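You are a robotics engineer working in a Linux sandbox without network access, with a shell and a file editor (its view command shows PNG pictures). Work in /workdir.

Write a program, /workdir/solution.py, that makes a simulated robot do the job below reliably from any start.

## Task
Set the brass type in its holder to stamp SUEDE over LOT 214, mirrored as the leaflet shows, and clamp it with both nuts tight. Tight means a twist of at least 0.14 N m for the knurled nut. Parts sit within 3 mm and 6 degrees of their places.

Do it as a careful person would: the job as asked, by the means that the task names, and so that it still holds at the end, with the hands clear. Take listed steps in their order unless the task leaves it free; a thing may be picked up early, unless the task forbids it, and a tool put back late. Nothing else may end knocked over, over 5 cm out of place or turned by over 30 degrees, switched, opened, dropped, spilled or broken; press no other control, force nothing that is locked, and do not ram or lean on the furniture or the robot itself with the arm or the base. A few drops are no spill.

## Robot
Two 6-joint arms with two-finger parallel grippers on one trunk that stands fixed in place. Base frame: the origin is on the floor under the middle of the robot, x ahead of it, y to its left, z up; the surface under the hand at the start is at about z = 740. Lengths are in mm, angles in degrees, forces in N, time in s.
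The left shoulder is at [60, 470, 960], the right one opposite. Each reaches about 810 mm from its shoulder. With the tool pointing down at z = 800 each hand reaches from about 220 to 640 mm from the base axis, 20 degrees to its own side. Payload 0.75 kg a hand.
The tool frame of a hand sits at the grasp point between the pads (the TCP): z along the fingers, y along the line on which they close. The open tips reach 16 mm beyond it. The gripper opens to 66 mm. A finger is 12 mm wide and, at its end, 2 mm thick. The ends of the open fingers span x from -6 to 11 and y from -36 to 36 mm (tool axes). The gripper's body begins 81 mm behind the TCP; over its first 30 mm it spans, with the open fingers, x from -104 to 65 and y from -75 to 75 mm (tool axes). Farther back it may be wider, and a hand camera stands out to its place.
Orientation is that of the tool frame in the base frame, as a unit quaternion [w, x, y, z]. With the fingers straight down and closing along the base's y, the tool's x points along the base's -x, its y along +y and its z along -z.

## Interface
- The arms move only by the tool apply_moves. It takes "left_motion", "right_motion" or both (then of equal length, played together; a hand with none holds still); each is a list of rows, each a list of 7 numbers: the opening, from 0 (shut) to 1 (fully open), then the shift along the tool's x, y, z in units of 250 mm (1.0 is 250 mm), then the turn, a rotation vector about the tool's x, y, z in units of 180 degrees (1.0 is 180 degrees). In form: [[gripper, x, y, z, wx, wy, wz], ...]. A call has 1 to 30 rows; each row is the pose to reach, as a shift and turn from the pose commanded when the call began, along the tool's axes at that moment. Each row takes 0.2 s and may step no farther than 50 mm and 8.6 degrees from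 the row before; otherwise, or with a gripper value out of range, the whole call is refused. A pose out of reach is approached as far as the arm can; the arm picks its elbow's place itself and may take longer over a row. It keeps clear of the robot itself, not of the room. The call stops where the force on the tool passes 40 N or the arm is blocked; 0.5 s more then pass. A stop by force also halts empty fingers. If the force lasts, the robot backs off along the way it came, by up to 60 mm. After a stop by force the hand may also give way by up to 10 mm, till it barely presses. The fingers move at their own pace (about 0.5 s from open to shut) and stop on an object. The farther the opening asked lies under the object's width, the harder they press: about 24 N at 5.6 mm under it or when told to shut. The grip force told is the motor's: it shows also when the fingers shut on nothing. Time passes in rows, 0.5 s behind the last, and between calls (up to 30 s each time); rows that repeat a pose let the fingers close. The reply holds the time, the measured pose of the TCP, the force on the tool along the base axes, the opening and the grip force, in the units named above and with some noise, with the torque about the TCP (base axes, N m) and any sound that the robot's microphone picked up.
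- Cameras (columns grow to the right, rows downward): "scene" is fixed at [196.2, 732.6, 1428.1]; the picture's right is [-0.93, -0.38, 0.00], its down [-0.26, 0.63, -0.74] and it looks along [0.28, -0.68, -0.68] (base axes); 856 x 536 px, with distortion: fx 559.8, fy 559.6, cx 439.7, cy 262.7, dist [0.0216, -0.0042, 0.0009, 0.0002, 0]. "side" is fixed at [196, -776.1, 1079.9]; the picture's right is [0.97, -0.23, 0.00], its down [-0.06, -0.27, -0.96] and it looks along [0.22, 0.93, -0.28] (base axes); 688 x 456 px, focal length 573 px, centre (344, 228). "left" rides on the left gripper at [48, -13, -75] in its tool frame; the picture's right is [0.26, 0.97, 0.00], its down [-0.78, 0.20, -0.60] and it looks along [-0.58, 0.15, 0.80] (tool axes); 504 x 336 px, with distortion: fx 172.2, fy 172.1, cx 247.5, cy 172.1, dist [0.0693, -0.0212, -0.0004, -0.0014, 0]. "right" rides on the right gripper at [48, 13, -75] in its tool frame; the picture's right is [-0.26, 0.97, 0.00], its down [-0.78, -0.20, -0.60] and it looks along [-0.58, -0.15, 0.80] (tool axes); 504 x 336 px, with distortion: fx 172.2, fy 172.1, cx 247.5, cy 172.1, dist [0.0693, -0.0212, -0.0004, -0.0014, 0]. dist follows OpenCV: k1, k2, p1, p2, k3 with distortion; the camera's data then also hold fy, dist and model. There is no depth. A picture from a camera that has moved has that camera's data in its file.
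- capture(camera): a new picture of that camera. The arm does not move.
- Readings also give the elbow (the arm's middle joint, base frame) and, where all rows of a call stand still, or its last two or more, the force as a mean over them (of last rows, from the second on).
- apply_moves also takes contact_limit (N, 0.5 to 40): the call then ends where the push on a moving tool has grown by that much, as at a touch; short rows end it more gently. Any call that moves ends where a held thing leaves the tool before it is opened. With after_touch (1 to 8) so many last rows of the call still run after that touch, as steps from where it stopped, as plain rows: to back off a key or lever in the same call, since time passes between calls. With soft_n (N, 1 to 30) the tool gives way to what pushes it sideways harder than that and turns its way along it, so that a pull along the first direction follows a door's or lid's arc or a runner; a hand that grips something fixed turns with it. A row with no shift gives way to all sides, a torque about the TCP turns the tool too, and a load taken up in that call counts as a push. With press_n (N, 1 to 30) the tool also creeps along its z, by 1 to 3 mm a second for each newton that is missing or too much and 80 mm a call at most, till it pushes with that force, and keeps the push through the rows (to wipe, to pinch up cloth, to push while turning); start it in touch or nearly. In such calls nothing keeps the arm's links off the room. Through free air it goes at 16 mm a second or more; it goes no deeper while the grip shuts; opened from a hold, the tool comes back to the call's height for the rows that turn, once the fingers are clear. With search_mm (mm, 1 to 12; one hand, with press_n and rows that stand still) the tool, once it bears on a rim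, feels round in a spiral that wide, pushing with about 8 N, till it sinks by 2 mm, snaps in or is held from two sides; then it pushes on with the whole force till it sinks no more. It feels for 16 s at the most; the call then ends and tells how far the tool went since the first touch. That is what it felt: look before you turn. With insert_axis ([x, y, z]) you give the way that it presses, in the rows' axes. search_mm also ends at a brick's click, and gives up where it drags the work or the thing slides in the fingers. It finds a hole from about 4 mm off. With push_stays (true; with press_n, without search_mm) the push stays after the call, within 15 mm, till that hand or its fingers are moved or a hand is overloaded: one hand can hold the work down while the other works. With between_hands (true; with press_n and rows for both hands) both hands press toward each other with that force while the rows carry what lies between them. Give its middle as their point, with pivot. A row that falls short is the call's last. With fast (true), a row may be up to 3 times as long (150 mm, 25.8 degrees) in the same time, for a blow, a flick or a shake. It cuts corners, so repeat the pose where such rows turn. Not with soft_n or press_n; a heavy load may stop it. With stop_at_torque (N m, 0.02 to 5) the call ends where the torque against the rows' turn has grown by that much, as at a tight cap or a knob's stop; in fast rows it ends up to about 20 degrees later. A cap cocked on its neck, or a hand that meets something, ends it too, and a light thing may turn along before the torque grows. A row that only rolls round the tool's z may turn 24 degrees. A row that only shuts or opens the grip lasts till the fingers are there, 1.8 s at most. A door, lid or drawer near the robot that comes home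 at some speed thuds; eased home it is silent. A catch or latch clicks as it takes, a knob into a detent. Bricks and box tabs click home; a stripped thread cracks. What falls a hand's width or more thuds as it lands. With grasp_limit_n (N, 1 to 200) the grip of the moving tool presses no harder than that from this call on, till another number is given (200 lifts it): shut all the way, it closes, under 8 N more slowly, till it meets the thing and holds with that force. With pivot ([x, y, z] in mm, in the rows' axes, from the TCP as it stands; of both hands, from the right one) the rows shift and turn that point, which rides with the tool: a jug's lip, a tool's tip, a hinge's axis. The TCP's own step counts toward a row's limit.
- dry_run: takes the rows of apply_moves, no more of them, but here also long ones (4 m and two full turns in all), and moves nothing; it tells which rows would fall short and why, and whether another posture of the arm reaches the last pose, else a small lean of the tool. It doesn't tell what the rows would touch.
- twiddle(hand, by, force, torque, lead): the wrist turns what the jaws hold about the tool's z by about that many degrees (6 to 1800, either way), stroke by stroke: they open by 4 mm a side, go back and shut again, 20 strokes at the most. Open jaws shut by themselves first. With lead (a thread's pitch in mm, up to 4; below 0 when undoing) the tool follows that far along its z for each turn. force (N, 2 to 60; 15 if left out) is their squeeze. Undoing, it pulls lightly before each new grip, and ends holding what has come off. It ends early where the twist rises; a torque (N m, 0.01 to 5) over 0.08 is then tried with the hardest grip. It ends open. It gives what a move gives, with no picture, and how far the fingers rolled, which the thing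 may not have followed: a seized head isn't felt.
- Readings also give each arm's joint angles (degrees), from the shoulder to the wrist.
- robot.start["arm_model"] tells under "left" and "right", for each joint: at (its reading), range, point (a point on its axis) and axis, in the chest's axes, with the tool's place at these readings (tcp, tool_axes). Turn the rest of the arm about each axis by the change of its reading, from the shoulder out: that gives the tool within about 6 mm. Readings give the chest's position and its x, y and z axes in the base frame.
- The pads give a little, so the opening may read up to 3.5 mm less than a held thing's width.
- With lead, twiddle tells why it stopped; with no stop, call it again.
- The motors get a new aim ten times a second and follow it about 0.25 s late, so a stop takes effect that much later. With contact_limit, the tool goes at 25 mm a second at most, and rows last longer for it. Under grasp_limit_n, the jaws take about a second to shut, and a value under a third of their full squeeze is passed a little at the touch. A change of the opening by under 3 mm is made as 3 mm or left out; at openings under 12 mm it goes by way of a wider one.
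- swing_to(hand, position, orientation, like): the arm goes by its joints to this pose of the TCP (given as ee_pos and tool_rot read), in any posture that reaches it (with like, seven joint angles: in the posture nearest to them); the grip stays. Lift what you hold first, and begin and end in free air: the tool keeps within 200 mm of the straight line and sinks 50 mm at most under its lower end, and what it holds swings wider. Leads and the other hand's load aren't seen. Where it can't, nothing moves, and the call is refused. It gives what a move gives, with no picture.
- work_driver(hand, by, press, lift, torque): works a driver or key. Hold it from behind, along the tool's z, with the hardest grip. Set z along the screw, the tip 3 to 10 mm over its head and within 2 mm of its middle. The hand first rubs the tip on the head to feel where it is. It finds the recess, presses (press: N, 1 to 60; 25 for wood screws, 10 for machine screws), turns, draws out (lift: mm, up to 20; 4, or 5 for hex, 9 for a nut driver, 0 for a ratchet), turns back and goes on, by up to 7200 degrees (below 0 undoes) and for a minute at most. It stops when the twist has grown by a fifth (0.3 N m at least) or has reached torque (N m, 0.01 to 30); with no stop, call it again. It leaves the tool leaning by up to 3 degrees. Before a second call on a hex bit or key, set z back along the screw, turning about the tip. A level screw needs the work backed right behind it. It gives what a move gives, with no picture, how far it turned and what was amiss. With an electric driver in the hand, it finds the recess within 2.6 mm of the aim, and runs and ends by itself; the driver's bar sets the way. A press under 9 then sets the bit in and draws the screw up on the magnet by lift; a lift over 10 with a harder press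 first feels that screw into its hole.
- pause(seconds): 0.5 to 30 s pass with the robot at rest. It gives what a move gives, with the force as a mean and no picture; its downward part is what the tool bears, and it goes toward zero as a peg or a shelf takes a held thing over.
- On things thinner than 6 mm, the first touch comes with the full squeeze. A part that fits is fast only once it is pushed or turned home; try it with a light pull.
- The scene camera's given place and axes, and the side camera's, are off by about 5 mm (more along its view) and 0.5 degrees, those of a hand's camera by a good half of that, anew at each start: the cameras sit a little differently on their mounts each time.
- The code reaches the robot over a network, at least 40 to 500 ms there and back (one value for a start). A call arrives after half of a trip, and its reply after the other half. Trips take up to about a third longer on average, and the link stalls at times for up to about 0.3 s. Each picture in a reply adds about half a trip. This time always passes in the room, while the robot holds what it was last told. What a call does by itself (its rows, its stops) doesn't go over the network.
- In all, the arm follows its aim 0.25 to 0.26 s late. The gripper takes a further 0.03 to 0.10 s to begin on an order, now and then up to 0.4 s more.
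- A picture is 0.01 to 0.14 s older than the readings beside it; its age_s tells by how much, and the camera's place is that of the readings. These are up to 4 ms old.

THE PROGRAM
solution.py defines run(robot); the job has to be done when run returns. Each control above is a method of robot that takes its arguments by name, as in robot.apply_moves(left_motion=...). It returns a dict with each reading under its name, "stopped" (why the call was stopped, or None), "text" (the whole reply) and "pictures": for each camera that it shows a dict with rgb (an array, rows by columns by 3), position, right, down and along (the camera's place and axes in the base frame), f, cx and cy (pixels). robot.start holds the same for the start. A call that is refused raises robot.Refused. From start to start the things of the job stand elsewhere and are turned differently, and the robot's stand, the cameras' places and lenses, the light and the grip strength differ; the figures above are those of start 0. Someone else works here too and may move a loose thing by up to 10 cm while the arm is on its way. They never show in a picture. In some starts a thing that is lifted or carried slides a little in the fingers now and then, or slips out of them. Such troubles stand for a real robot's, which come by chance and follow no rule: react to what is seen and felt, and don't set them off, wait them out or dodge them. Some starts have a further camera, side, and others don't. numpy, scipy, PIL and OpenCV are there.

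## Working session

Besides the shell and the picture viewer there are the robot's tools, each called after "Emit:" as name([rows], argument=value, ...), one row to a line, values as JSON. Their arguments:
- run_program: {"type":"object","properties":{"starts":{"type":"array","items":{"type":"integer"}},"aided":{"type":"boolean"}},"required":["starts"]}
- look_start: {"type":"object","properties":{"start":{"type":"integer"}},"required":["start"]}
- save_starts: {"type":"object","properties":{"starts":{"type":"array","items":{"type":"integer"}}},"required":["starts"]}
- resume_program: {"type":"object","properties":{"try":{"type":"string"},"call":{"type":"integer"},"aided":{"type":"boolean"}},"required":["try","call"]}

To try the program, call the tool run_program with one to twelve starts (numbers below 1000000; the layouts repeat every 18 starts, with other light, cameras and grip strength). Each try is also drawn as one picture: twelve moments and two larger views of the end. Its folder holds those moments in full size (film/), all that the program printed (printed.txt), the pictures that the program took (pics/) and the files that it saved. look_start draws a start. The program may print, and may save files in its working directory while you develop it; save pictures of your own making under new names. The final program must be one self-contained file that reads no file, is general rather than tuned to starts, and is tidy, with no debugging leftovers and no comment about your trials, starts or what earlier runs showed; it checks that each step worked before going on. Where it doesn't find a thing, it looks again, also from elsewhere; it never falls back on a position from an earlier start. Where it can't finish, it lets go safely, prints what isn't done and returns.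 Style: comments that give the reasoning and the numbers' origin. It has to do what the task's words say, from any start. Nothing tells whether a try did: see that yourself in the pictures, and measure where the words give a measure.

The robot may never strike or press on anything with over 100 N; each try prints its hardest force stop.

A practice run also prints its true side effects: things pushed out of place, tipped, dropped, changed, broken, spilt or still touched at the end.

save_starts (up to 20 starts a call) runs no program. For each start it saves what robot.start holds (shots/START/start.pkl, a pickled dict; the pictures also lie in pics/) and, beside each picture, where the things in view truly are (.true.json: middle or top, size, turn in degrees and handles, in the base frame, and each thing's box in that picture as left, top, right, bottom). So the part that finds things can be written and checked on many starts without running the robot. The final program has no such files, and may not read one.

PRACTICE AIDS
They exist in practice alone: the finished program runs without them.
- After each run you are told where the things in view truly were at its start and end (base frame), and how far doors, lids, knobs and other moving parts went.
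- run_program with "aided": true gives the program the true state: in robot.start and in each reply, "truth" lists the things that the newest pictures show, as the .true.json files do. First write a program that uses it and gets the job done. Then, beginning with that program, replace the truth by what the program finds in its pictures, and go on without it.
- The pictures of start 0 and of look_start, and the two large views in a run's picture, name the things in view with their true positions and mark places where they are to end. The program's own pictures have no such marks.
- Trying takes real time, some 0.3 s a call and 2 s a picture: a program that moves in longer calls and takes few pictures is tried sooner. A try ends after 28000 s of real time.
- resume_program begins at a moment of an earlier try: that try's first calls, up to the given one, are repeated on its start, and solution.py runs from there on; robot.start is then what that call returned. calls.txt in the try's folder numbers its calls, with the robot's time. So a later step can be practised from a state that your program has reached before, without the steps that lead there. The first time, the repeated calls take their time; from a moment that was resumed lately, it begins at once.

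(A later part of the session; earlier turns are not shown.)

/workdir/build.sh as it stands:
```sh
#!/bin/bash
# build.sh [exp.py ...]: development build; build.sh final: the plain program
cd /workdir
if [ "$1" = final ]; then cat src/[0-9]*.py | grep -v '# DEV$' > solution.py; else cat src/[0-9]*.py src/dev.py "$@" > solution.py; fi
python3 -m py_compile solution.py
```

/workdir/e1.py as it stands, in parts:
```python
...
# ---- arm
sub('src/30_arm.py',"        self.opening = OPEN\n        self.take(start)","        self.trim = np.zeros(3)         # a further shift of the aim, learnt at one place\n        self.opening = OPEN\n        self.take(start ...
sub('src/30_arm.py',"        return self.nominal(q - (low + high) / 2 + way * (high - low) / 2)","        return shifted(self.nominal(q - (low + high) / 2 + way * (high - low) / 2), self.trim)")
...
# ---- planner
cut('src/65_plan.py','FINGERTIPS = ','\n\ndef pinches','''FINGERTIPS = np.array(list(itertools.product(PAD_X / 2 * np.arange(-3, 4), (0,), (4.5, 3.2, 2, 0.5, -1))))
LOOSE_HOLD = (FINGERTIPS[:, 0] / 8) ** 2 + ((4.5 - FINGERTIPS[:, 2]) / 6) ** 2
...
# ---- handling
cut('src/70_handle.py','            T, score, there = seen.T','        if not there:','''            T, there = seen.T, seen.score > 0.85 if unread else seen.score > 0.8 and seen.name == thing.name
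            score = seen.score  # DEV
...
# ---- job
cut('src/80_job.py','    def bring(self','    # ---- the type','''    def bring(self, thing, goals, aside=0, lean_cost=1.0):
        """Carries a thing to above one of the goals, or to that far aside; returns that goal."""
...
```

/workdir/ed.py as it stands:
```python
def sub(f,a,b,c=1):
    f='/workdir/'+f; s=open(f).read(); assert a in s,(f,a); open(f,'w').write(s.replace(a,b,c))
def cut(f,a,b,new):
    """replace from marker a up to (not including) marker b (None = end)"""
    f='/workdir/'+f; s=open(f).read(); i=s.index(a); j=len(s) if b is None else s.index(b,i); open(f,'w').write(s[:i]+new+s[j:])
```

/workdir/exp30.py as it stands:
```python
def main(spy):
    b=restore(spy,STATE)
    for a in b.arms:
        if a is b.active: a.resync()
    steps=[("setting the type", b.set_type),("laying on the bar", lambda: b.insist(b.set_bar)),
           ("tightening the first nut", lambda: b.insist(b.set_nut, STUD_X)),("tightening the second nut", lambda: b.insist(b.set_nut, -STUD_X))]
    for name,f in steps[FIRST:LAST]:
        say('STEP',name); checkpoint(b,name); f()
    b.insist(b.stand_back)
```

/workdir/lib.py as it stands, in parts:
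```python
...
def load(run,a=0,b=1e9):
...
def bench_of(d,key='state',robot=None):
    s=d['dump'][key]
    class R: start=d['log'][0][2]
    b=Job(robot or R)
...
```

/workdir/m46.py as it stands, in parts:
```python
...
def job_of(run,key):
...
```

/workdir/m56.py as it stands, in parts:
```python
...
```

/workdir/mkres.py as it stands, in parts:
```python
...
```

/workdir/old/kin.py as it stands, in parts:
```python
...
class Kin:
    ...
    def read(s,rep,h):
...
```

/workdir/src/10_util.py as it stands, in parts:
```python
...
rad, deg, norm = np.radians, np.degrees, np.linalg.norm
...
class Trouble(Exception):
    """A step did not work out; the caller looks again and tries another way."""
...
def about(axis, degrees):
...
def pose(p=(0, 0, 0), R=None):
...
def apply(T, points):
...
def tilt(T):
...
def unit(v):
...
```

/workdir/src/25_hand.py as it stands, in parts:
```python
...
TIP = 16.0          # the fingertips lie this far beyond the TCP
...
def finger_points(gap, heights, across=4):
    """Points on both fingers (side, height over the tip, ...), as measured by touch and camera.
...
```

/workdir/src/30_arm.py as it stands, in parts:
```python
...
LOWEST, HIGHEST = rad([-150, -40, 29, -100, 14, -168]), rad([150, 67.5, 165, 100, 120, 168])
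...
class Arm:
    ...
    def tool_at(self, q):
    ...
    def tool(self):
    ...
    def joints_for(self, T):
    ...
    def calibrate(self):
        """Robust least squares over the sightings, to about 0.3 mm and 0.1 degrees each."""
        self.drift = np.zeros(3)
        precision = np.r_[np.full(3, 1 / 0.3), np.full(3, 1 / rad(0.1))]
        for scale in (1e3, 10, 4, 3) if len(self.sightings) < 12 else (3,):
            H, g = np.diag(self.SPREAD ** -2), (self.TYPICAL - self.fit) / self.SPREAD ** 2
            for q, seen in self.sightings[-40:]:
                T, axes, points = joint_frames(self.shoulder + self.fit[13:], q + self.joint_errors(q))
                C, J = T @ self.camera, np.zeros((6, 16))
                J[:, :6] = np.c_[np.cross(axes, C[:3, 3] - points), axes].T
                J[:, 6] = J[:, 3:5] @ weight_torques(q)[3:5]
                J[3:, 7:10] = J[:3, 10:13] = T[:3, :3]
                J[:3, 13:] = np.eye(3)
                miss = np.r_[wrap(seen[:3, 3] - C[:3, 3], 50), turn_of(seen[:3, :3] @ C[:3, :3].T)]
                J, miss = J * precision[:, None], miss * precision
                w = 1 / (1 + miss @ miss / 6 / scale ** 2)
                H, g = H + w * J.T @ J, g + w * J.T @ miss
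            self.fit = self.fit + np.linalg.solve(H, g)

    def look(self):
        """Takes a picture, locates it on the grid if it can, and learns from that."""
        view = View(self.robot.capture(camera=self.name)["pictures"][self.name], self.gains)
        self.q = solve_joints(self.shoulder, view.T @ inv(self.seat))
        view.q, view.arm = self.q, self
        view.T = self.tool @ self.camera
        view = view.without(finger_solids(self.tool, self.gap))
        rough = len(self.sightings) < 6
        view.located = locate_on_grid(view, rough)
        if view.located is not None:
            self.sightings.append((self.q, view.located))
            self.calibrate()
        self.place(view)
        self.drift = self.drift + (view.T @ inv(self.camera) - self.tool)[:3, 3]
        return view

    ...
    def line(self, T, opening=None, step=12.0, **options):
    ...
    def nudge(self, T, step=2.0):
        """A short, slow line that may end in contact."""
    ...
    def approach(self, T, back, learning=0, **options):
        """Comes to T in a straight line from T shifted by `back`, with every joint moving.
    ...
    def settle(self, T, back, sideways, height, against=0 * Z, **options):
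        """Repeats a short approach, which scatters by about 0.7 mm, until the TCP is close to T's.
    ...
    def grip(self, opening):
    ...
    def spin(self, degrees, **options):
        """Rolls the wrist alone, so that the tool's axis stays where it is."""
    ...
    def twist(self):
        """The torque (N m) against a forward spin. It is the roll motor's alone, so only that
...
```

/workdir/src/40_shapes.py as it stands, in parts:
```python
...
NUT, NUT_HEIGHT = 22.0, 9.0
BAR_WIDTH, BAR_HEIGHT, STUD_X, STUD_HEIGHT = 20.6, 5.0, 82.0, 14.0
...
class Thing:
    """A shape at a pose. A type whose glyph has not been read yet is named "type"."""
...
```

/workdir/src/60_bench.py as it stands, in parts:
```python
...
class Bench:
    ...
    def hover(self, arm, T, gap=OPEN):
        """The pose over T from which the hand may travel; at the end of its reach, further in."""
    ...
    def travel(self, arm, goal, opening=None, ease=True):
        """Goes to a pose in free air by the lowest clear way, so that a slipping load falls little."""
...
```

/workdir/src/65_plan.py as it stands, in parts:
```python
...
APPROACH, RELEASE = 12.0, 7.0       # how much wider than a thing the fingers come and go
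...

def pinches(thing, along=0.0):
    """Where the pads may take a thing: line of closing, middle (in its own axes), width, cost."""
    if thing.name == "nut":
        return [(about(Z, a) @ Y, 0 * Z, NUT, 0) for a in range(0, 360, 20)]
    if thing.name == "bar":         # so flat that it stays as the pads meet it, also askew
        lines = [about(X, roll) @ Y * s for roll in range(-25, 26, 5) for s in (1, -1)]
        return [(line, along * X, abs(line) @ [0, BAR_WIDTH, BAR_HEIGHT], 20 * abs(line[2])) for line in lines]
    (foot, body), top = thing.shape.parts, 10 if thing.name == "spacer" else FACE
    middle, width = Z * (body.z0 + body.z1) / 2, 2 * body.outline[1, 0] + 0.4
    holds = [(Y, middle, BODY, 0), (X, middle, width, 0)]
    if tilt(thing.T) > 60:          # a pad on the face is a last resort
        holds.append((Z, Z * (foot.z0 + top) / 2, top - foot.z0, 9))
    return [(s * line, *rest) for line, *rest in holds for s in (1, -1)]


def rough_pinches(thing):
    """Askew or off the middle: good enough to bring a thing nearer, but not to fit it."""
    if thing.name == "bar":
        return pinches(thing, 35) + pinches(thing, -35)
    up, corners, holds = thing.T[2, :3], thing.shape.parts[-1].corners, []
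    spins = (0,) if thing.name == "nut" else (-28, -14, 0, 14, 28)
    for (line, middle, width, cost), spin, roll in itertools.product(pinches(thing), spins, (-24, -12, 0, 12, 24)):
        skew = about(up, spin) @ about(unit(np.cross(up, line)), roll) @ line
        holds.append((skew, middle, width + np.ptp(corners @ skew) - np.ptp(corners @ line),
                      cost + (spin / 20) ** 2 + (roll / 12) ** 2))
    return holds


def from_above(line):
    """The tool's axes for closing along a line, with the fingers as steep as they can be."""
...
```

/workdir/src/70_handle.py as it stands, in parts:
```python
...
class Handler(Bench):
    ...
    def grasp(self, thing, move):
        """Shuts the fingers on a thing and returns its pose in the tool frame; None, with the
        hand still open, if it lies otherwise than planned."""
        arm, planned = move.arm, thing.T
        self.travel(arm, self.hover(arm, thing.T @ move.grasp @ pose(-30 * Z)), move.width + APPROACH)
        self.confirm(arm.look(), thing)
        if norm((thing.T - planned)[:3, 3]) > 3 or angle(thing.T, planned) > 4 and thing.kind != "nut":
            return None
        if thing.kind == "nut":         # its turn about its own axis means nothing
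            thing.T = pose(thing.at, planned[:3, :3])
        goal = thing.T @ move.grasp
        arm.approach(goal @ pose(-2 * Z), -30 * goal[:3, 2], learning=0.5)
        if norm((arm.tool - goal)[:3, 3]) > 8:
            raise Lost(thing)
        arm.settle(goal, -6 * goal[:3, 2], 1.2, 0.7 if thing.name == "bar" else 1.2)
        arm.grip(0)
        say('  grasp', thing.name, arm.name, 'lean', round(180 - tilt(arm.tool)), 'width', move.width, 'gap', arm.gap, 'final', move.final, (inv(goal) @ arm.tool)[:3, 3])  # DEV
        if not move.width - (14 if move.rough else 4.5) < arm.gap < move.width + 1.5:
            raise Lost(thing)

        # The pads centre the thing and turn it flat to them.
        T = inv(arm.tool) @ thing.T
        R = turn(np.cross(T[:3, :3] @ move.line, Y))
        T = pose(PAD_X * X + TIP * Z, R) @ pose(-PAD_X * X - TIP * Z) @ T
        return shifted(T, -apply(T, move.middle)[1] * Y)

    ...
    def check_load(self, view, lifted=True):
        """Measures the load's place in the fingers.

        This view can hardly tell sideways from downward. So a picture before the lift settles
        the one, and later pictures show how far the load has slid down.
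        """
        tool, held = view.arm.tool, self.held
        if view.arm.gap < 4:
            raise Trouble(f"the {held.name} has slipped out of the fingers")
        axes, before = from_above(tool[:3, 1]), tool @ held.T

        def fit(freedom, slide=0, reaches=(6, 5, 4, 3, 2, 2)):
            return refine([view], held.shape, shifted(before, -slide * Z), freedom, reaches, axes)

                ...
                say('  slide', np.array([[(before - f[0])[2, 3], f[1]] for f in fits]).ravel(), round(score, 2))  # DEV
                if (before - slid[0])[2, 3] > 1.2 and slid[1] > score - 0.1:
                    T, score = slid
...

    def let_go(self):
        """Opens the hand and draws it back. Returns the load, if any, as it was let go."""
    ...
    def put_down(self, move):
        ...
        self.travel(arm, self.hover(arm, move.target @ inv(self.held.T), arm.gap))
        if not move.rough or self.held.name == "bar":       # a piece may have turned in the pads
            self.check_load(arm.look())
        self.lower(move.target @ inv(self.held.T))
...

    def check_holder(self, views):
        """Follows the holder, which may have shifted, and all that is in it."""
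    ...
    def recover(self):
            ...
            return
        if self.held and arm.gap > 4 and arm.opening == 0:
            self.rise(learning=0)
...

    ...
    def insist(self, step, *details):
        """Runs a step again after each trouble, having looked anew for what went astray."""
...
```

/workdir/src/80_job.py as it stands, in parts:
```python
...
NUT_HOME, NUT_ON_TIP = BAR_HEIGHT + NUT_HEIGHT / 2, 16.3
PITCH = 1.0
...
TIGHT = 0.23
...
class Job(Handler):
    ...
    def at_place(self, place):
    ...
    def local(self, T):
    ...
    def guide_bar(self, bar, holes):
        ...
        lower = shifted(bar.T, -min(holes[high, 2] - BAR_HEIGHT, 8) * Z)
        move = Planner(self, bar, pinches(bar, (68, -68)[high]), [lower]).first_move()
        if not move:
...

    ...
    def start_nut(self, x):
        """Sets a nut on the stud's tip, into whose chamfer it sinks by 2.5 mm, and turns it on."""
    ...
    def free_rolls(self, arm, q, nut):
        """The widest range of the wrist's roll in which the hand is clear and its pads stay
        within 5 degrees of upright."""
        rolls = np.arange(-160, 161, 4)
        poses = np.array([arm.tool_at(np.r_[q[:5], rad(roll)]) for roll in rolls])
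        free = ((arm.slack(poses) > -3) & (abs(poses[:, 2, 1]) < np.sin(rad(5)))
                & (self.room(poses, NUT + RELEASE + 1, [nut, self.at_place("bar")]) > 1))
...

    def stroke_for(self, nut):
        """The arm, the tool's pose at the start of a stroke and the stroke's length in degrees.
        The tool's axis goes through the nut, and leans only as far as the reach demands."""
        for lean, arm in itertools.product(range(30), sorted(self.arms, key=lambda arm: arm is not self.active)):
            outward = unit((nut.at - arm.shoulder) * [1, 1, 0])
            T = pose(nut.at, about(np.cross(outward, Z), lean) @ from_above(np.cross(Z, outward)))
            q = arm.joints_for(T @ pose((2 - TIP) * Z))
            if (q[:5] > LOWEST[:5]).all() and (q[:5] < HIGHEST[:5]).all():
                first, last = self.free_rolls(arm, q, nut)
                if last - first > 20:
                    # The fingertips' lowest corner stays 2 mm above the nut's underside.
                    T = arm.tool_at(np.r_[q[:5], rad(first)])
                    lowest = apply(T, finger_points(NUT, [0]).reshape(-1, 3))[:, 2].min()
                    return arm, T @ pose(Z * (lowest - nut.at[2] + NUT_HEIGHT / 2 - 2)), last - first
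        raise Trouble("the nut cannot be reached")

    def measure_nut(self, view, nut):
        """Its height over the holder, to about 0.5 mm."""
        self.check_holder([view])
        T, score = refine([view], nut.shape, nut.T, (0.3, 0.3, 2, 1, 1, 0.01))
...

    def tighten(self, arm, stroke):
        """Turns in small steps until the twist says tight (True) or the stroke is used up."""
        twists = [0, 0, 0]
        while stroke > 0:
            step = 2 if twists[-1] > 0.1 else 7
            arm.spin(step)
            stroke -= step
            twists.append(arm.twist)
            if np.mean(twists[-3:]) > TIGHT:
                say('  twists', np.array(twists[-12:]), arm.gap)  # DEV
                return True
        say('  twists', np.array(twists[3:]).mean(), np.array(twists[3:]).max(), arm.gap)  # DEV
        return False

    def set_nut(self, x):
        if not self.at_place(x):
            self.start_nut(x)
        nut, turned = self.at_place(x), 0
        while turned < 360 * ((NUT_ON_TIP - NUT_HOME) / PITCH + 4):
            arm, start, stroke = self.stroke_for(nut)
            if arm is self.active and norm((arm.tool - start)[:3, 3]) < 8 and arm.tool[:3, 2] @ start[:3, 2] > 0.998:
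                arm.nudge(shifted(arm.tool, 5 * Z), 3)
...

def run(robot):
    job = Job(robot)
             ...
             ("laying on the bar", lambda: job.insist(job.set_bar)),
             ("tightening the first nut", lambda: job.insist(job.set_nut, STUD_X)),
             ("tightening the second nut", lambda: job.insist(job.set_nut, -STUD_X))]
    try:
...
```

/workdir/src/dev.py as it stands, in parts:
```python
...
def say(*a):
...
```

```bash
cd /workdir && python3 - <<'E'
from ed import *
f='src/30_arm.py'
sub(f,'for q, seen in self.sightings[-40:]:','for q, seen in self.sightings:')
sub(f,'''            self.sightings.append((self.q, view.located))
''','''            self.sightings.append((self.q, view.located))
            while len(self.sightings) > 40:     # the fit needs varied postures: thin out the most alike
                qs = np.array([q for q, _ in self.sightings])
                del self.sightings[(norm(qs[:, None] - qs, axis=-1) + 99 * np.tri(len(qs))).min(1).argmin()]
''')
f='src/65_plan.py'
cut(f,'def pinches(thing, along=0.0):','    (foot, body), top','''def bar_pinches(along, most_roll):
    """Across the bar. Up to the 13 degrees of its section's diagonal, it stays as the pads meet it."""
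    lines = [about(X, roll) @ Y * s for roll in range(-most_roll, most_roll + 1, 5) for s in (1, -1)]
    return [(line, along * X, abs(line) @ [0, BAR_WIDTH, BAR_HEIGHT], 20 * abs(line[2])) for line in lines]


def pinches(thing):
    """Where the pads may take a thing: line of closing, middle (in its own axes), width, cost."""
    if thing.name == "nut":
        return [(about(Z, a) @ Y, 0 * Z, NUT, 0) for a in range(0, 360, 20)]
    if thing.name == "bar":
        return bar_pinches(0, 10)
''')
sub(f,'return pinches(thing, 35) + pinches(thing, -35)','return [hold for along in (0, 35, -35) for hold in bar_pinches(along, 30)]')
f='src/70_handle.py'
sub(f,'''        if view.arm.gap < 4:
            raise Trouble(f"the {held.name} has slipped out of the fingers")''','''        if view.arm.gap < 6:
            raise Trouble(f"the {held.name} has slipped or turned in the fingers")''')
sub(f,'(before - slid[0])[2, 3] > 1.2 and','(before - slid[0])[2, 3] > 1.8 and')
sub(f,'''        if not move.rough or self.held.name == "bar":       # a piece may have turned in the pads
''','''        if not move.rough:              # else it may well have turned in the pads
''')
sub(f,'if self.held and arm.gap > 4 and','if self.held and arm.gap > 2 and')
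sub(f,"if not move.width - (14 if move.rough else 4.5) < arm.gap < move.width + 1.5:","if not (2 if move.rough else move.width - 4.5) < arm.gap < move.width + 1.5:")
f='src/80_job.py'
sub(f,'pinches(bar, (68, -68)[high])','bar_pinches((68, -68)[high], 15)')
sub(f,'''        within 5 degrees of upright."""''','''        within 7 degrees of upright."""''')
sub(f,'np.sin(rad(5)))','np.sin(rad(7)))')
cut(f,'    def stroke_for(self, nut):','    def measure_nut','''    def stroke_for(self, nut):
        """The arm, the tool's pose at the start of a stroke and the stroke's length in degrees.
        The tool's axis goes through the nut, and leans as little as leaves the elbow well bent."""
        tips = finger_points(NUT, [0]).reshape(-1, 3)
        for lean, arm in itertools.product(range(40), sorted(self.arms, key=lambda arm: arm is not self.active)):
            outward = unit((nut.at - arm.shoulder) * [1, 1, 0])
            T = pose(nut.at, about(np.cross(outward, Z), lean) @ from_above(np.cross(Z, outward)))
            q = arm.joints_for(T @ pose((2 - TIP) * Z))
            if q[2] > rad(47) and (q[:5] > LOWEST[:5]).all() and (q[:5] < HIGHEST[:5]).all():
                first, last = self.free_rolls(arm, q, nut)
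                if last - first > 15:
                    # The fingertips go down to the nut's underside, but stay 2 mm above the bar.
                    poses = [arm.tool_at(np.r_[q[:5], rad(roll)]) for roll in np.linspace(first, last, 9)]
                    lowest = min(apply(self.local(T), tips)[:, 2].min() for T in poses)
                    deeper = min(lowest - BAR_HEIGHT - 2, NUT_HEIGHT / 2 - 3)
                    return arm, poses[0] @ pose(deeper * Z), last - first
        raise Trouble("the nut cannot be reached")

''')
cut(f,'    def set_nut(self, x):','def run(robot):','''    def turn_nut(self, x):
        """One stroke; returns its length in degrees, or 0 once the nut is tight."""
        if not self.at_place(x):
            self.start_nut(x)
        nut = self.at_place(x)
        arm, start, stroke = self.stroke_for(nut)
        if arm is self.active and norm((arm.tool - start)[:3, 3]) < 9 and arm.tool[:3, 2] @ start[:3, 2] > 0.998:
            arm.nudge(arm.tool @ pose(-5 * Z), 3)
            arm.spin(deg(arm.joints_for(start) - arm.q)[5])
        else:
            self.let_go()
            self.travel(arm, self.hover(arm, start @ pose(-20 * Z)), NUT + RELEASE + 1)
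            self.check_holder([arm.look()])
            arm.approach(self.stroke_for(nut)[1] @ pose(-4 * Z), -16 * start[:3, 2], learning=0.5)
        height = self.measure_nut(arm.look(), nut)
        nut.T = self.holder.T @ pose([x, 0, max(height, NUT_HOME)])
        other, start, stroke = self.stroke_for(nut)
        if other is not arm:
            raise Trouble("the nut is now nearer to the other arm")
        arm.settle(start, -5 * start[:3, 2], 0.8, 1.0, hold=6)
        arm.grip(0)
        say('  stroke', arm.name, 'lean', round(180 - tilt(arm.tool)), stroke, 'gap', arm.gap, apply(self.local(arm.tool), TIP * Z) - x * X)  # DEV
        if not NUT - 4.5 < arm.gap < NUT + 1:
            raise Trouble("the fingers missed the nut")
        # Quickly while it is surely off the bar, then feeling for the twist.
        quick = np.clip((height - NUT_HOME - 0.9) / PITCH * 360, 0, stroke)
        if quick > 0:
            arm.spin(quick, stop_at_torque=0.2)
        tight = quick < stroke and self.tighten(arm, stroke - quick)
        arm.grip(NUT + RELEASE + 1)
        nut.T = self.holder.T @ pose([x, 0, max(height - stroke / 360 * PITCH, NUT_HOME)])
        if not tight:
            return stroke
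        if self.measure_nut(arm.look(), nut) > NUT_HOME + 1.5:
            raise Trouble("a nut binds before it meets the bar")
        self.let_go()
        return 0

    def set_nut(self, x):
        left = 2 * 360 * (NUT_ON_TIP - NUT_HOME) / PITCH        # twice the turns that it takes
        while stroke := self.insist(self.turn_nut, x):
            left -= stroke
            if left < 0:
                raise Trouble("a nut does not get tight")


''')
sub(f,'lambda: job.insist(job.set_nut, STUD_X)','lambda: job.set_nut(STUD_X)')
sub(f,'lambda: job.insist(job.set_nut, -STUD_X)','lambda: job.set_nut(-STUD_X)')
sub('exp30.py','b.insist(b.set_nut, STUD_X)','b.set_nut(STUD_X)')
sub('exp30.py','b.insist(b.set_nut, -STUD_X)','b.set_nut(-STUD_X)')
E
cat > m59.py <<'E'
exec(open('/workdir/m46.py').read().split("if __"+"name__")[0])
for run in ('043_start17','042_start5','042_start1'):
    d,b=job_of(run,'tightening the second nut')
    for x in (82,-82):
        for h in (16,9.5):
            nut=Thing('nut',b.holder.T@pose([x,0,h])); b.fitted=[t for t in b.fitted if t.name!='nut']; t0=time.time()
            arm,T,s=b.stroke_for(nut); print(run,nut.at,arm.name,round(180-tilt(T)),s,deg(arm.joints_for(T)).round(),apply(b.local(T),TIP*Z),round(time.time()-t0,2))
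E
python3 m59.py;  python3 m56.py 2>&1 | sed 's/  */ /g' | cut -c1-260
```

```text
D [677.04 207.15 753.01] left rough True final False w 23.6 line [ 0.24 -0.95 -0.21] [0. 0. 2.7] dir [ 0.35 -0.39 -0.85] [ -17. 65. 44. -20. 46. -115.] -> [424.11 164.48 763. ] 0 1.9 s
D [424.11 164.48 763. ] left rough False final True w 16.0 line [ 0. -1. 0.] [0. 0. 2.7] dir [ 0.38 0. -0.92] [-45. 33. 105. 35. 30. 107.] -> [488.11 14.29 768.42] -82 0.2 s
E [655.18 259.47 752.88] left rough False final False w 19.0 line [-1. 0. 0.] [0. 0. 2.7] dir [ 0.67 0.24 -0.71] [-28. 56. 68. 62. 38. -93.] -> [432.11 212.48 765.35] 0 0.6 s
bar [638.91 53.78 758.28] left rough True final False w 20.8 line [ 0. 0.91 -0.42] [35. 0. 0.] dir [ 0.34 -0.52 -0.78] [-26. 68. 40. -28. 42. -88.] -> [682.78 367.81 751.21] 180 0.7 s
bar [682.78 367.81 742.5 ] left rough False final True w 20.6 line [0. 1. 0.] [0. 0. 0.] dir [ 0.5 -0. -0.87] [ -9. 57. 62. 9. 32. 167.] -> [479.48 63.22 795.4 ] 92 0.1 s
bar [572.82 14.28 758.29] left rough False final True w 21.2 line [ 0. 0.98 -0.17] [0. 0. 0.] dir [ 0.2 -0.48 -0.85] [ -37. 68. 37. -16. 48. -121.] -> [475.19 -4.95 799.16] 91 0.1 sTraceback (most recent call last):
  File "/workdir/m59.py", line 3, in <module>
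    d,b=job_of(run,'tightening the second nut')
        ~~~~~~^^^^^^^^^^^^^^^^^^^^^^^^^^^^^^^^^
  File "<string>", line 3, in job_of
  File "<string>", line 70, in bench_of
  File "/workdir/src/80_job.py", line 21, in __init__
    super().__init__(robot)
    ~~~~~~~~~~~~~~~~^^^^^^^
  File "/workdir/src/60_bench.py", line 16, in __init__
    self.arms = [Arm(robot, "left"), Arm(robot, "right")]
                                     ~~~^^^^^^^^^^^^^^^^
  File "/workdir/src/30_arm.py", line 75, in __init__
    self.gains = white_balance(start["pictures"][name]["rgb"])
                               ~~~~~~~~~~~~~~~~~^^^^^^
KeyError: 'right'
```

```bash
cd /workdir && python3 - <<'E'
from ed import *
f='src/80_job.py'
sub(f,'def stroke_for(self, nut):','def stroke_for(self, nut, arms):')
sub(f,'''        for lean, arm in itertools.product(range(40), sorted(self.arms, key=lambda arm: arm is not self.active)):
''','''        for lean, arm in sorted(itertools.product(range(40), arms),
                                key=lambda option: option[0] + 2.5 * (option[1] is not self.active)):
''')
sub(f,'arm, start, stroke = self.stroke_for(nut)\n','arm, start, stroke = self.stroke_for(nut, self.arms)\n')
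sub(f,'self.stroke_for(nut)[1] @ pose(-4','self.stroke_for(nut, [arm])[1] @ pose(-4')
sub(f,'''        other, start, stroke = self.stroke_for(nut)
        if other is not arm:
            raise Trouble("the nut is now nearer to the other arm")
''','''        _, start, stroke = self.stroke_for(nut, [arm])
''')
sub('lib.py',"class R: start=d['log'][0][2]","class R: start=d['log'][0][2] if 'arm_model' in d['log'][0][2] and len(d['log'][0][2].get('pictures',()))>1 else pickle.load(open('/workdir/shots/0/start.pkl','rb'))")
sub('m59.py','b.stroke_for(nut)','b.stroke_for(nut,b.arms)')
E
python3 m59.py
```

```text
043_start17 [477.07 145.03 779.25] left 0 320 [ -35.   48.   68.    0.   65. -160.] [82.01  0.01 12.5 ] 0.03
043_start17 [477.09 145.01 772.75] left 0 320 [ -35.   48.   68.    0.   65. -160.] [82.    0.01  7.05] 0.03
043_start17 [481.17 -18.92 779.56] left 19 40 [-47.  59.  48.  -1.  55. -16.] [-82.88  -0.71  12.69] 0.03
043_start17 [481.19 -18.93 773.06] left 19 40 [-47.  58.  49.  -1.  54. -16.] [-81.6    0.32  11.  ] 0.03
042_start5 [473.36 -87.75 779.47] right 4 320 [  42.   57.   48.    2.   69. -160.] [81.82  0.18 12.51] 0.03
042_start5 [473.36 -87.75 772.97] right 4 320 [  42.   57.   49.    2.   69. -160.] [81.92  0.07  8.07] 0.03
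042_start5 [474.01  76.25 779.49] left 0 320 [ -43.   56.   51.    5.   71. -160.] [-82.    0.   12.5] 0.03
042_start5 [474.01  76.25 772.99] left 0 320 [ -43.   57.   51.    5.   71. -160.] [-82.     0.     7.01] 0.03
042_start1 [317.55 152.27 779.62] left 0 320 [ -46.   27.  106.   -3.   47. -160.] [82.   0.  12.5] 0.03
042_start1 [317.56 152.27 773.12] left 0 320 [ -46.   28.  107.   -3.   47. -160.] [82.    0.    7.01] 0.03
042_start1 [471.4   95.47 779.74] left 0 320 [ -38.   53.   56.   -3.   72. -160.] [-82.    0.   12.5] 0.03
042_start1 [471.41  95.47 773.24] left 0 320 [ -38.   54.   56.   -3.   71. -160.] [-82.     0.     7.01] 0.03
```

```bash
cd /workdir && head -2 runs/043_start17/calls.txt; tail -2 runs/043_start17/calls.txt; grep -n " 144[01]\.[0-9] s" runs/043_start17/calls.txt; python3 mkres.py 043_start17 'tightening the second nut' && echo "FIRST,LAST=3,4" >> res.py && ./build.sh res.py exp30.py
```

```text
1 0.9 s swing_to
2 1.6 s swing_to
1183 2440.5 s apply_moves
1184 2442.0 s apply_moves
701:701 1441.0 s apply_moves
call 208
```

Emit:
resume_program(try="043_start17", call=701, aided=true)

```text
start 17: the program ran to its end; ended at 2140 s after 497 calls; force stops 0; side effects: none; picture: runs/044_start17/film.png
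truly, at the start (base frame, mm): type holder middle [501.0, 83.0, 759.0], turned 92.0 degrees; brass type middle [421.0, -212.0, 753.0], turned -98.0 degrees; brass type middle [623.0, 258.0, 756.0], turned -142.0 degrees; brass type middle [444.0, -150.0, 753.0], turned -114.0 degrees; brass type middle [422.0, 343.0, 753.0], turned 55.0 degrees; brass type middle [530.0, 373.0, 763.0], turned 89.0 degrees; brass type middle [581.0, -44.0, 753.0], turned 170.0 degrees; brass type middle [388.0, 58.0, 753.0], turned 156.0 degrees; brass type middle [416.0, -73.0, 753.0], turned -92.0 degrees; spacer block middle [567.0, 433.0, 760.0], turned -104.0 degrees; brass type middle [579.0, 94.0, 753.0], turned -14.0 degrees; brass type middle [485.0, -56.0, 753.0], turned 88.0 degrees; brass type middle [594.0, -283.0, 763.0], turned 156.0 degrees; clamp bar middle [657.0, 73.0, 758.0], turned -93.0 degrees; knurled nut middle [712.0, 344.0, 744.0], turned -157.0 degrees; knurled nut middle [402.0, -154.0, 744.0], turned 98.0 degrees
truly, at the end (base frame, mm): type holder middle [502.0, 83.0, 759.0], turned 92.0 degrees; brass type middle [477.0, 124.0, 769.0], turned 92.0 degrees; brass type middle [478.0, 104.0, 769.0], turned 92.0 degrees; brass type middle [480.0, 41.0, 769.0], turned 92.0 degrees; brass type middle [479.0, 62.0, 769.0], turned 92.0 degrees; brass type middle [479.0, 83.0, 769.0], turned 92.0 degrees; brass type middle [517.0, 128.0, 769.0], turned 92.0 degrees; brass type middle [517.0, 111.0, 769.0], turned 92.0 degrees; brass type middle [518.0, 94.0, 769.0], turned 92.0 degrees; spacer block middle [518.0, 82.0, 766.0], turned 92.0 degrees; brass type middle [519.0, 70.0, 769.0], turned 92.0 degrees; brass type middle [519.0, 56.0, 769.0],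 turned 92.0 degrees; brass type middle [519.0, 42.0, 769.0], turned 92.0 degrees; clamp bar middle [499.0, 82.0, 767.0], turned -88.0 degrees; knurled nut middle [496.0, 165.0, 774.0], turned -58.0 degrees; knurled nut middle [501.0, 1.0, 774.0], turned -51.0 degrees
```

```bash
cd /workdir; python3 summ.py 044; grep -v "slide\|holder" runs/044_start17/say.txt | sed 's/  */ /g' | cut -c1-130 | tail -32; python3 - <<'E'
import re,numpy as np
L=open('/workdir/runs/044_start17/say.txt').read().splitlines()
c=[int(l[1:].split()[0]) for l in L if ' stroke ' in l]; print(np.diff(c))
E
```

```text
== 044_start17 [497 2140s] 
   [491 2131s] twists [0. 0. 0. 0.11 0.24 0.23 0.25] 19.4
   min scores: load 0.42 holder 0.57 nut 0.38 | spots 0 grasps 1 overs 1 strokes 49
[321 1950s] nut [-81.97 -0.01 10.34] 0.43 true[ 0.4 0.17 -0.99] yaw 84 tilt 0/0
[323 1955s] stroke right lean 19 40 gap 19.8 [-0.44 -0.12 11.49]
[336 1966s] twists 0.16142192344731912 0.22856492200971168 19.4
[340 1969s] nut [-81.95 0.01 10.22] 0.42 true[ 0.4 0.15 -1.11] yaw -51 tilt 0/0
[342 1975s] stroke right lean 19 40 gap 19.8 [-0.08 0.18 10.71]
[355 1985s] twists 0.16552382040129093 0.2257089573703925 19.4
[359 1988s] nut [-81.98 -0.02 10.19] 0.43 true[ 0.54 0.14 -1.14] yaw -5 tilt 0/0
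[361 1994s] stroke right lean 19 40 gap 19.8 [ 0.12 -0.24 10.14]
[374 2004s] twists 0.15987099887772788 0.2305999098296193 19.4
[378 2008s] nut [-81.99 0.01 9.85] 0.41 true[ 0.52 0.17 -0.48] yaw 40 tilt 0/0
[380 2013s] stroke right lean 19 40 gap 19.8 [ 0.18 -0.14 11.06]
[390 2021s] twists 0.13854218130793292 0.20170065106379703 19.4
[394 2024s] nut [-81.99 -0.03 9.74] 0.42 true[ 0.61 0.16 -0.59] yaw 84 tilt 0/0
[398 2036s] stroke right lean 19 40 gap 19.8 [-0.33 0.05 11.31]
[411 2046s] twists 0.14814501680249256 0.2349612447608545 19.4
[415 2050s] nut [-81.98 0.01 9.65] 0.42 true[ 0.58 0.17 -0.68] yaw -50 tilt 0/0
[417 2055s] stroke right lean 19 40 gap 19.8 [-0.69 0.26 11.42]
[430 2065s] twists 0.13923885391419324 0.21145642550740376 19.4
[434 2069s] nut [-81.99 -0.02 9.52] 0.41 true[ 0.63 0.17 -0.81] yaw -5 tilt 0/0
[436 2074s] stroke right lean 19 40 gap 19.8 [-0.39 -0.18 10.68]
[449 2085s] twists 0.14848816786686284 0.2195768061287437 19.4
[453 2089s] nut [-81.96 0.02 9.45] 0.43 true[ 0.61 0.2 -0.88] yaw 39 tilt 0/0
[455 2094s] stroke right lean 19 40 gap 19.8 [-0.57 0.31 11.61]
[465 2102s] twists 0.14867108135199122 0.23495084576362765 19.4
[469 2106s] nut [-81.93 0.04 9.34] 0.43 true[ 0.6 0.28 -0.99] yaw 83 tilt 0/0
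[471 2111s] stroke right lean 19 40 gap 19.8 [-0.19 0.07 11.52]
[481 2118s] twists 0.12977845321061213 0.18736687839582827 19.4
[485 2122s] nut [-81.96 0.03 9.26] 0.43 true[ 0.66 0.23 -1.06] yaw -51 tilt 0/0
[487 2128s] stroke right lean 19 40 gap 19.4 [-0.87 0.34 11.18]
[491 2131s] twists [0. 0. 0. 0.11 0.24 0.23 0.25] 19.4
[493 2132s] nut [-81.92 0.04 9.38] 0.41 true[ 0.63 0.38 -0.94] yaw -37 tilt 0/0
[497 2140s] END cpu 15 MB 390
[ 8  7  9  7  7  8  8  7  7  7  7  7  8  8  7  7  7  7  7 10  7  7  7  7
  7  7  7  7  7  8  7  7  9  7  8  7  9  7  9 19 19 19 18 19 19 19 16 16]
```

```bash
cd /workdir && cat > tw.py <<'E'
exec(open('/workdir/lib.py').read())
d=pickle.load(open(f'runs/{sys.argv[1]}/log.pkl','rb')); a=int(sys.argv[2]); row=[]
for i,(n,kw,rep) in enumerate(d['log']):
    if i<a or n!='apply_moves': continue
    h='left' if 'left_motion' in kw else 'right'; m=np.array(kw[h+'_motion'])
    w,x,y,z=rep[h+'_tool_rot']; tw=-np.dot(rep[h+'_moment'],Rotation.from_quat([x,y,z,w]).as_matrix()[:,2])
    if m[-1,0]==0 and abs(m[-1,1:6]).max()<1e-3:
        row.append(f"{m[-1,6]*180:.0f}:{tw*100:.0f}"+(f"/{rep[h+'_finger_gap']}" if len(sys.argv)>3 else '')); g=rep[h+'_grip_force']
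    elif row:
        if len(row)>1: 
            th=rep.get('truth'); print(i,g,' '.join(row))
        row=[]
E
python3 tw.py 044_start17 280; python3 tw.py 043_start17 150 | head -3
```

```text
285 32.6 0:-0 40:8
293 32.8 0:-2 40:13
300 32.6 0:-6 40:23
309 33.4 0:-3 40:9
318 32.8 0:0 31:8 7:17 2:20
337 33.5 0:-5 7:10 7:9 7:17 2:18 2:14 2:23 2:18 2:17 2:18 2:19 2:16 2:16 2:15
356 33.2 0:-1 7:10 7:10 2:14 2:6 7:17 2:18 2:20 2:20 2:20 2:23 2:20 2:23 2:17
375 33.2 0:-2 7:1 7:7 7:16 2:16 2:18 2:17 2:19 2:21 2:23 2:22 2:17 2:17 2:14
391 32.6 0:-6 7:5 7:10 2:4 7:12 2:10 7:19 2:20 2:19 2:20 2:19
412 33.0 0:-2 7:9 7:11 2:4 7:10 2:16 2:17 2:14 2:24 2:19 2:20 2:17 2:15 2:17
431 32.7 0:-3 7:0 7:-2 7:14 2:19 2:14 2:13 2:17 2:17 2:17 2:21 2:17 2:17 2:16
450 32.9 0:-3 7:3 7:5 7:11 2:15 2:15 2:13 2:17 2:17 2:15 2:21 2:22 2:20 2:21
466 33.6 0:3 7:10 7:14 2:3 7:10 7:11 2:17 2:22 2:23 2:21 2:19
482 32.9 0:-2 7:5 7:15 2:16 2:18 2:17 2:19 2:8 7:3 7:15 2:14
492 33.2 0:-5 7:11 2:24 2:23 2:25
157 32.7 0:-1 107:7 107:2 107:-1
206 33.1 0:-1 7:10 7:9 7:13 2:9 7:2 7:1 7:-1 7:1 7:2 7:6 7:-3 7:1 7:6 7:10 7:-2 7:7 7:6 7:2 7:-3 7:10 2:12 2:2 7:10 7:7 7:2 7:6 7:4 7:-4 7:10 7:8 7:7 7:9 7:0 7:1 7:2 7:6 7:17 2:21 2:21 2:25 2:20 2:31
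234 33.0 -0:-1 -0:-4 -0:-2 -0:-4
```

```bash
cd /workdir && python3 - <<'E'
from ed import *
f='src/80_job.py'
cut(f,'    def tighten(self, arm, stroke):','    def turn_nut','''    def tighten(self, arm, stroke):
        """Turns in small steps until the twist says tight (True) or the stroke is used up.

        Leaning pads also rub up and down the nut, which reads as up to 0.01 N m for each degree
        of lean; so they have to show a higher twist, over more steps.
        """
        lean = 180 - tilt(arm.tool)
        count = min(3 + int(lean / 3), 10)
        twists = [0] * count
        while stroke > 0:
            step = 2 if twists[-1] > 0.1 else 7
            arm.spin(step)
            stroke -= step
            twists.append(arm.twist)
            if np.mean(twists[-count:]) > TIGHT + 0.002 * lean:
                say('  twists', np.array(twists[-12:]), arm.gap)  # DEV
                return True
        say('  twists', round(np.mean(twists[count:]), 2), round(max(twists), 2), arm.gap)  # DEV
        return False

''')
sub(f,'itertools.product(range(40), arms)','itertools.product(range(33), arms)')
E
./build.sh
```

```text
(no output)
```

Emit:
run_program(starts=[6,8,3,10], aided=true)

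```text
start 6: the program ran to its end; ended at 2669 s after 1049 calls; force stops 0; side effects: none; picture: runs/045_start6/film.png
truly, at the start (base frame, mm): type holder middle [456.0, 72.0, 759.0], turned -93.0 degrees; brass type middle [387.0, -168.0, 750.0], turned 172.0 degrees; brass type middle [576.0, 215.0, 753.0], turned -82.0 degrees; brass type middle [337.0, 18.0, 753.0], turned 2.0 degrees; brass type middle [355.0, 282.0, 753.0], turned -43.0 degrees; brass type middle [351.0, 124.0, 753.0], turned 61.0 degrees; brass type middle [538.0, 70.0, 753.0], turned -154.0 degrees; brass type middle [348.0, 221.0, 753.0], turned 113.0 degrees; brass type middle [618.0, -189.0, 753.0], turned 23.0 degrees; spacer block middle [629.0, 410.0, 750.0], turned -42.0 degrees; brass type middle [624.0, 268.0, 753.0], turned 122.0 degrees; brass type middle [568.0, -176.0, 753.0], turned -49.0 degrees; brass type middle [346.0, -253.0, 753.0], turned -66.0 degrees; clamp bar middle [604.0, 57.0, 758.0], turned -94.0 degrees; knurled nut middle [452.0, 211.0, 750.0], turned -166.0 degrees; knurled nut middle [598.0, -121.0, 744.0], turned 124.0 degrees
truly, at the end (base frame, mm): type holder middle [457.0, 72.0, 759.0], turned -93.0 degrees; brass type middle [478.0, 29.0, 769.0], turned -93.0 degrees; brass type middle [479.0, 50.0, 769.0], turned -92.0 degrees; brass type middle [480.0, 70.0, 769.0], turned -92.0 degrees; brass type middle [481.0, 91.0, 769.0], turned -92.0 degrees; brass type middle [482.0, 112.0, 769.0], turned -92.0 degrees; brass type middle [438.0, 29.0, 769.0], turned -93.0 degrees; brass type middle [439.0, 45.0, 769.0], turned -93.0 degrees; brass type middle [440.0, 62.0, 769.0], turned -93.0 degrees; spacer block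 middle [441.0, 75.0, 766.0], turned 87.0 degrees; brass type middle [441.0, 87.0, 769.0], turned -93.0 degrees; brass type middle [442.0, 101.0, 769.0], turned 87.0 degrees; brass type middle [442.0, 116.0, 769.0], turned -93.0 degrees; clamp bar middle [460.0, 73.0, 767.0], turned -93.0 degrees; knurled nut middle [452.0, 211.0, 750.0], turned -166.0 degrees; knurled nut middle [457.0, -10.0, 774.0], turned 133.0 degrees
Not done: tightening the second nut (the nut is not where it was expected).

start 8: the program ran to its end; ended at 1454 s after 758 calls; force stops 0; side effects: none; picture: runs/045_start8/film.png
truly, at the start (base frame, mm): type holder middle [390.0, 48.0, 759.0], turned 1.0 degrees; brass type middle [616.0, -196.0, 753.0], turned 2.0 degrees; brass type middle [317.0, 451.0, 753.0], turned 171.0 degrees; brass type middle [295.0, 164.0, 753.0], turned 12.0 degrees; brass type middle [546.0, 303.0, 753.0], turned 44.0 degrees; brass type middle [306.0, 319.0, 753.0], turned -174.0 degrees; brass type middle [379.0, -230.0, 763.0], turned 109.0 degrees; brass type middle [444.0, 430.0, 753.0], turned -161.0 degrees; brass type middle [385.0, -75.0, 763.0], turned -135.0 degrees; spacer block middle [357.0, 227.0, 744.0], turned 143.0 degrees; brass type middle [306.0, 209.0, 753.0], turned 140.0 degrees; brass type middle [471.0, -43.0, 753.0], turned 126.0 degrees; brass type middle [466.0, -122.0, 753.0], turned 93.0 degrees; clamp bar middle [541.0, 89.0, 758.0], turned -95.0 degrees; knurled nut middle [351.0, 124.0, 744.0], turned 165.0 degrees; knurled nut middle [560.0, -224.0, 744.0], turned 68.0 degrees
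truly, at the end (base frame, mm): type holder middle [391.0, 47.0, 759.0], turned 1.0 degrees; brass type middle [432.0, 70.0, 769.0], turned 1.0 degrees; brass type middle [412.0, 70.0, 769.0], turned 1.0 degrees; brass type middle [391.0, 69.0, 769.0], turned 1.0 degrees; brass type middle [370.0, 69.0, 769.0], turned 1.0 degrees; brass type middle [350.0, 69.0, 769.0], turned 1.0 degrees; brass type middle [435.0, 31.0, 769.0], turned 1.0 degrees; brass type middle [418.0, 31.0, 769.0], turned -179.0 degrees; brass type middle [401.0, 31.0, 769.0], turned 1.0 degrees; spacer block middle [389.0, 31.0, 766.0], turned 1.0 degrees; brass type middle [377.0, 31.0, 769.0], turned 1.0 degrees; brass type middle [363.0, 31.0, 769.0], turned 1.0 degrees; brass type middle [349.0, 30.0, 769.0], turned 1.0 degrees; clamp bar middle [390.0, 51.0, 767.0], turned -179.0 degrees; knurled nut middle [309.0, 49.0, 774.0], turned -54.0 degrees; knurled nut middle [473.0, 51.0, 774.0], turned -109.0 degrees

start 3: the program ran to its end; ended at 2396 s after 908 calls; force stops 0; side effects: none; picture: runs/045_start3/film.png
truly, at the start (base frame, mm): type holder middle [487.0, 6.0, 759.0], turned -83.0 degrees; brass type middle [538.0, -233.0, 763.0], turned 113.0 degrees; brass type middle [349.0, 345.0, 753.0], turned -76.0 degrees; brass type middle [335.0, -152.0, 753.0], turned 3.0 degrees; brass type middle [695.0, 227.0, 753.0], turned -82.0 degrees; brass type middle [673.0, 280.0, 753.0], turned -70.0 degrees; brass type middle [346.0, -218.0, 753.0], turned -136.0 degrees; brass type middle [362.0, 210.0, 753.0], turned -173.0 degrees; brass type middle [391.0, 51.0, 753.0], turned -100.0 degrees; spacer block middle [581.0, 303.0, 750.0], turned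 161.0 degrees; brass type middle [365.0, -52.0, 753.0], turned -79.0 degrees; brass type middle [373.0, -136.0, 753.0], turned -99.0 degrees; brass type middle [404.0, 123.0, 753.0], turned -90.0 degrees; clamp bar middle [599.0, 59.0, 758.0], turned -98.0 degrees; knurled nut middle [455.0, 320.0, 754.0], turned -2.0 degrees; knurled nut middle [362.0, -269.0, 744.0], turned 53.0 degrees
truly, at the end (base frame, mm): type holder middle [487.0, 6.0, 759.0], turned -83.0 degrees; brass type middle [515.0, -32.0, 769.0], turned -83.0 degrees; brass type middle [512.0, -12.0, 769.0], turned -83.0 degrees; brass type middle [510.0, 8.0, 769.0], turned -83.0 degrees; brass type middle [507.0, 29.0, 769.0], turned -83.0 degrees; brass type middle [505.0, 50.0, 769.0], turned -83.0 degrees; brass type middle [477.0, -40.0, 769.0], turned -82.0 degrees; brass type middle [474.0, -23.0, 769.0], turned -82.0 degrees; brass type middle [472.0, -6.0, 769.0], turned -82.0 degrees; spacer block middle [471.0, 8.0, 766.0], turned 98.0 degrees; brass type middle [103.0, -139.0, 54.0], turned 116.0 degrees; brass type middle [373.0, -136.0, 753.0], turned -99.0 degrees; brass type middle [404.0, 123.0, 753.0], turned -90.0 degrees; clamp bar middle [599.0, 59.0, 758.0], turned -98.0 degrees; knurled nut middle [455.0, 320.0, 754.0], turned -2.0 degrees; knurled nut middle [362.0, -269.0, 744.0], turned 53.0 degrees
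Not done: setting the type, laying on the bar, tightening the first nut, tightening the second nut (no 2 was found).

start 10: the program ran to its end; ended at 1473 s after 772 calls; force stops 0; side effects: none; picture: runs/045_start10/film.png
truly, at the start (base frame, mm): type holder middle [437.0, 184.0, 759.0], turned -174.0 degrees; brass type middle [618.0, -171.0, 753.0], turned 45.0 degrees; brass type middle [350.0, 424.0, 753.0], turned 108.0 degrees; brass type middle [502.0, 55.0, 753.0], turned 83.0 degrees; brass type middle [577.0, 331.0, 753.0], turned -161.0 degrees; brass type middle [408.0, 37.0, 753.0], turned 0.0 degrees; brass type middle [572.0, -89.0, 753.0], turned 65.0 degrees; brass type middle [566.0, 256.0, 753.0], turned -82.0 degrees; brass type middle [481.0, -188.0, 763.0], turned 148.0 degrees; spacer block middle [394.0, 84.0, 750.0], turned -41.0 degrees; brass type middle [379.0, 332.0, 753.0], turned -5.0 degrees; brass type middle [617.0, -41.0, 753.0], turned -77.0 degrees; brass type middle [459.0, -2.0, 748.0], turned 101.0 degrees; clamp bar middle [593.0, 123.0, 758.0], turned -100.0 degrees; knurled nut middle [624.0, 403.0, 744.0], turned 143.0 degrees; knurled nut middle [359.0, -5.0, 744.0], turned -1.0 degrees
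truly, at the end (base frame, mm): type holder middle [438.0, 184.0, 759.0], turned -174.0 degrees; brass type middle [398.0, 157.0, 769.0], turned -174.0 degrees; brass type middle [419.0, 159.0, 769.0], turned -174.0 degrees; brass type middle [439.0, 161.0, 769.0], turned -174.0 degrees; brass type middle [460.0, 163.0, 769.0], turned -174.0 degrees; brass type middle [481.0, 165.0, 769.0], turned -174.0 degrees; brass type middle [392.0, 196.0, 769.0], turned -174.0 degrees; brass type middle [409.0, 198.0, 769.0], turned -174.0 degrees; brass type middle [426.0, 199.0, 769.0], turned -174.0 degrees; spacer block middle [438.0, 201.0, 766.0], turned 6.0 degrees; brass type middle [450.0, 202.0, 769.0], turned -174.0 degrees; brass type middle [464.0, 203.0, 769.0], turned -174.0 degrees; brass type middle [478.0, 204.0, 769.0], turned -175.0 degrees; clamp bar middle [439.0, 181.0, 767.0], turned -174.0 degrees; knurled nut middle [356.0, 173.0, 774.0], turned -60.0 degrees; knurled nut middle [520.0, 189.0, 774.0], turned -178.0 degrees
```

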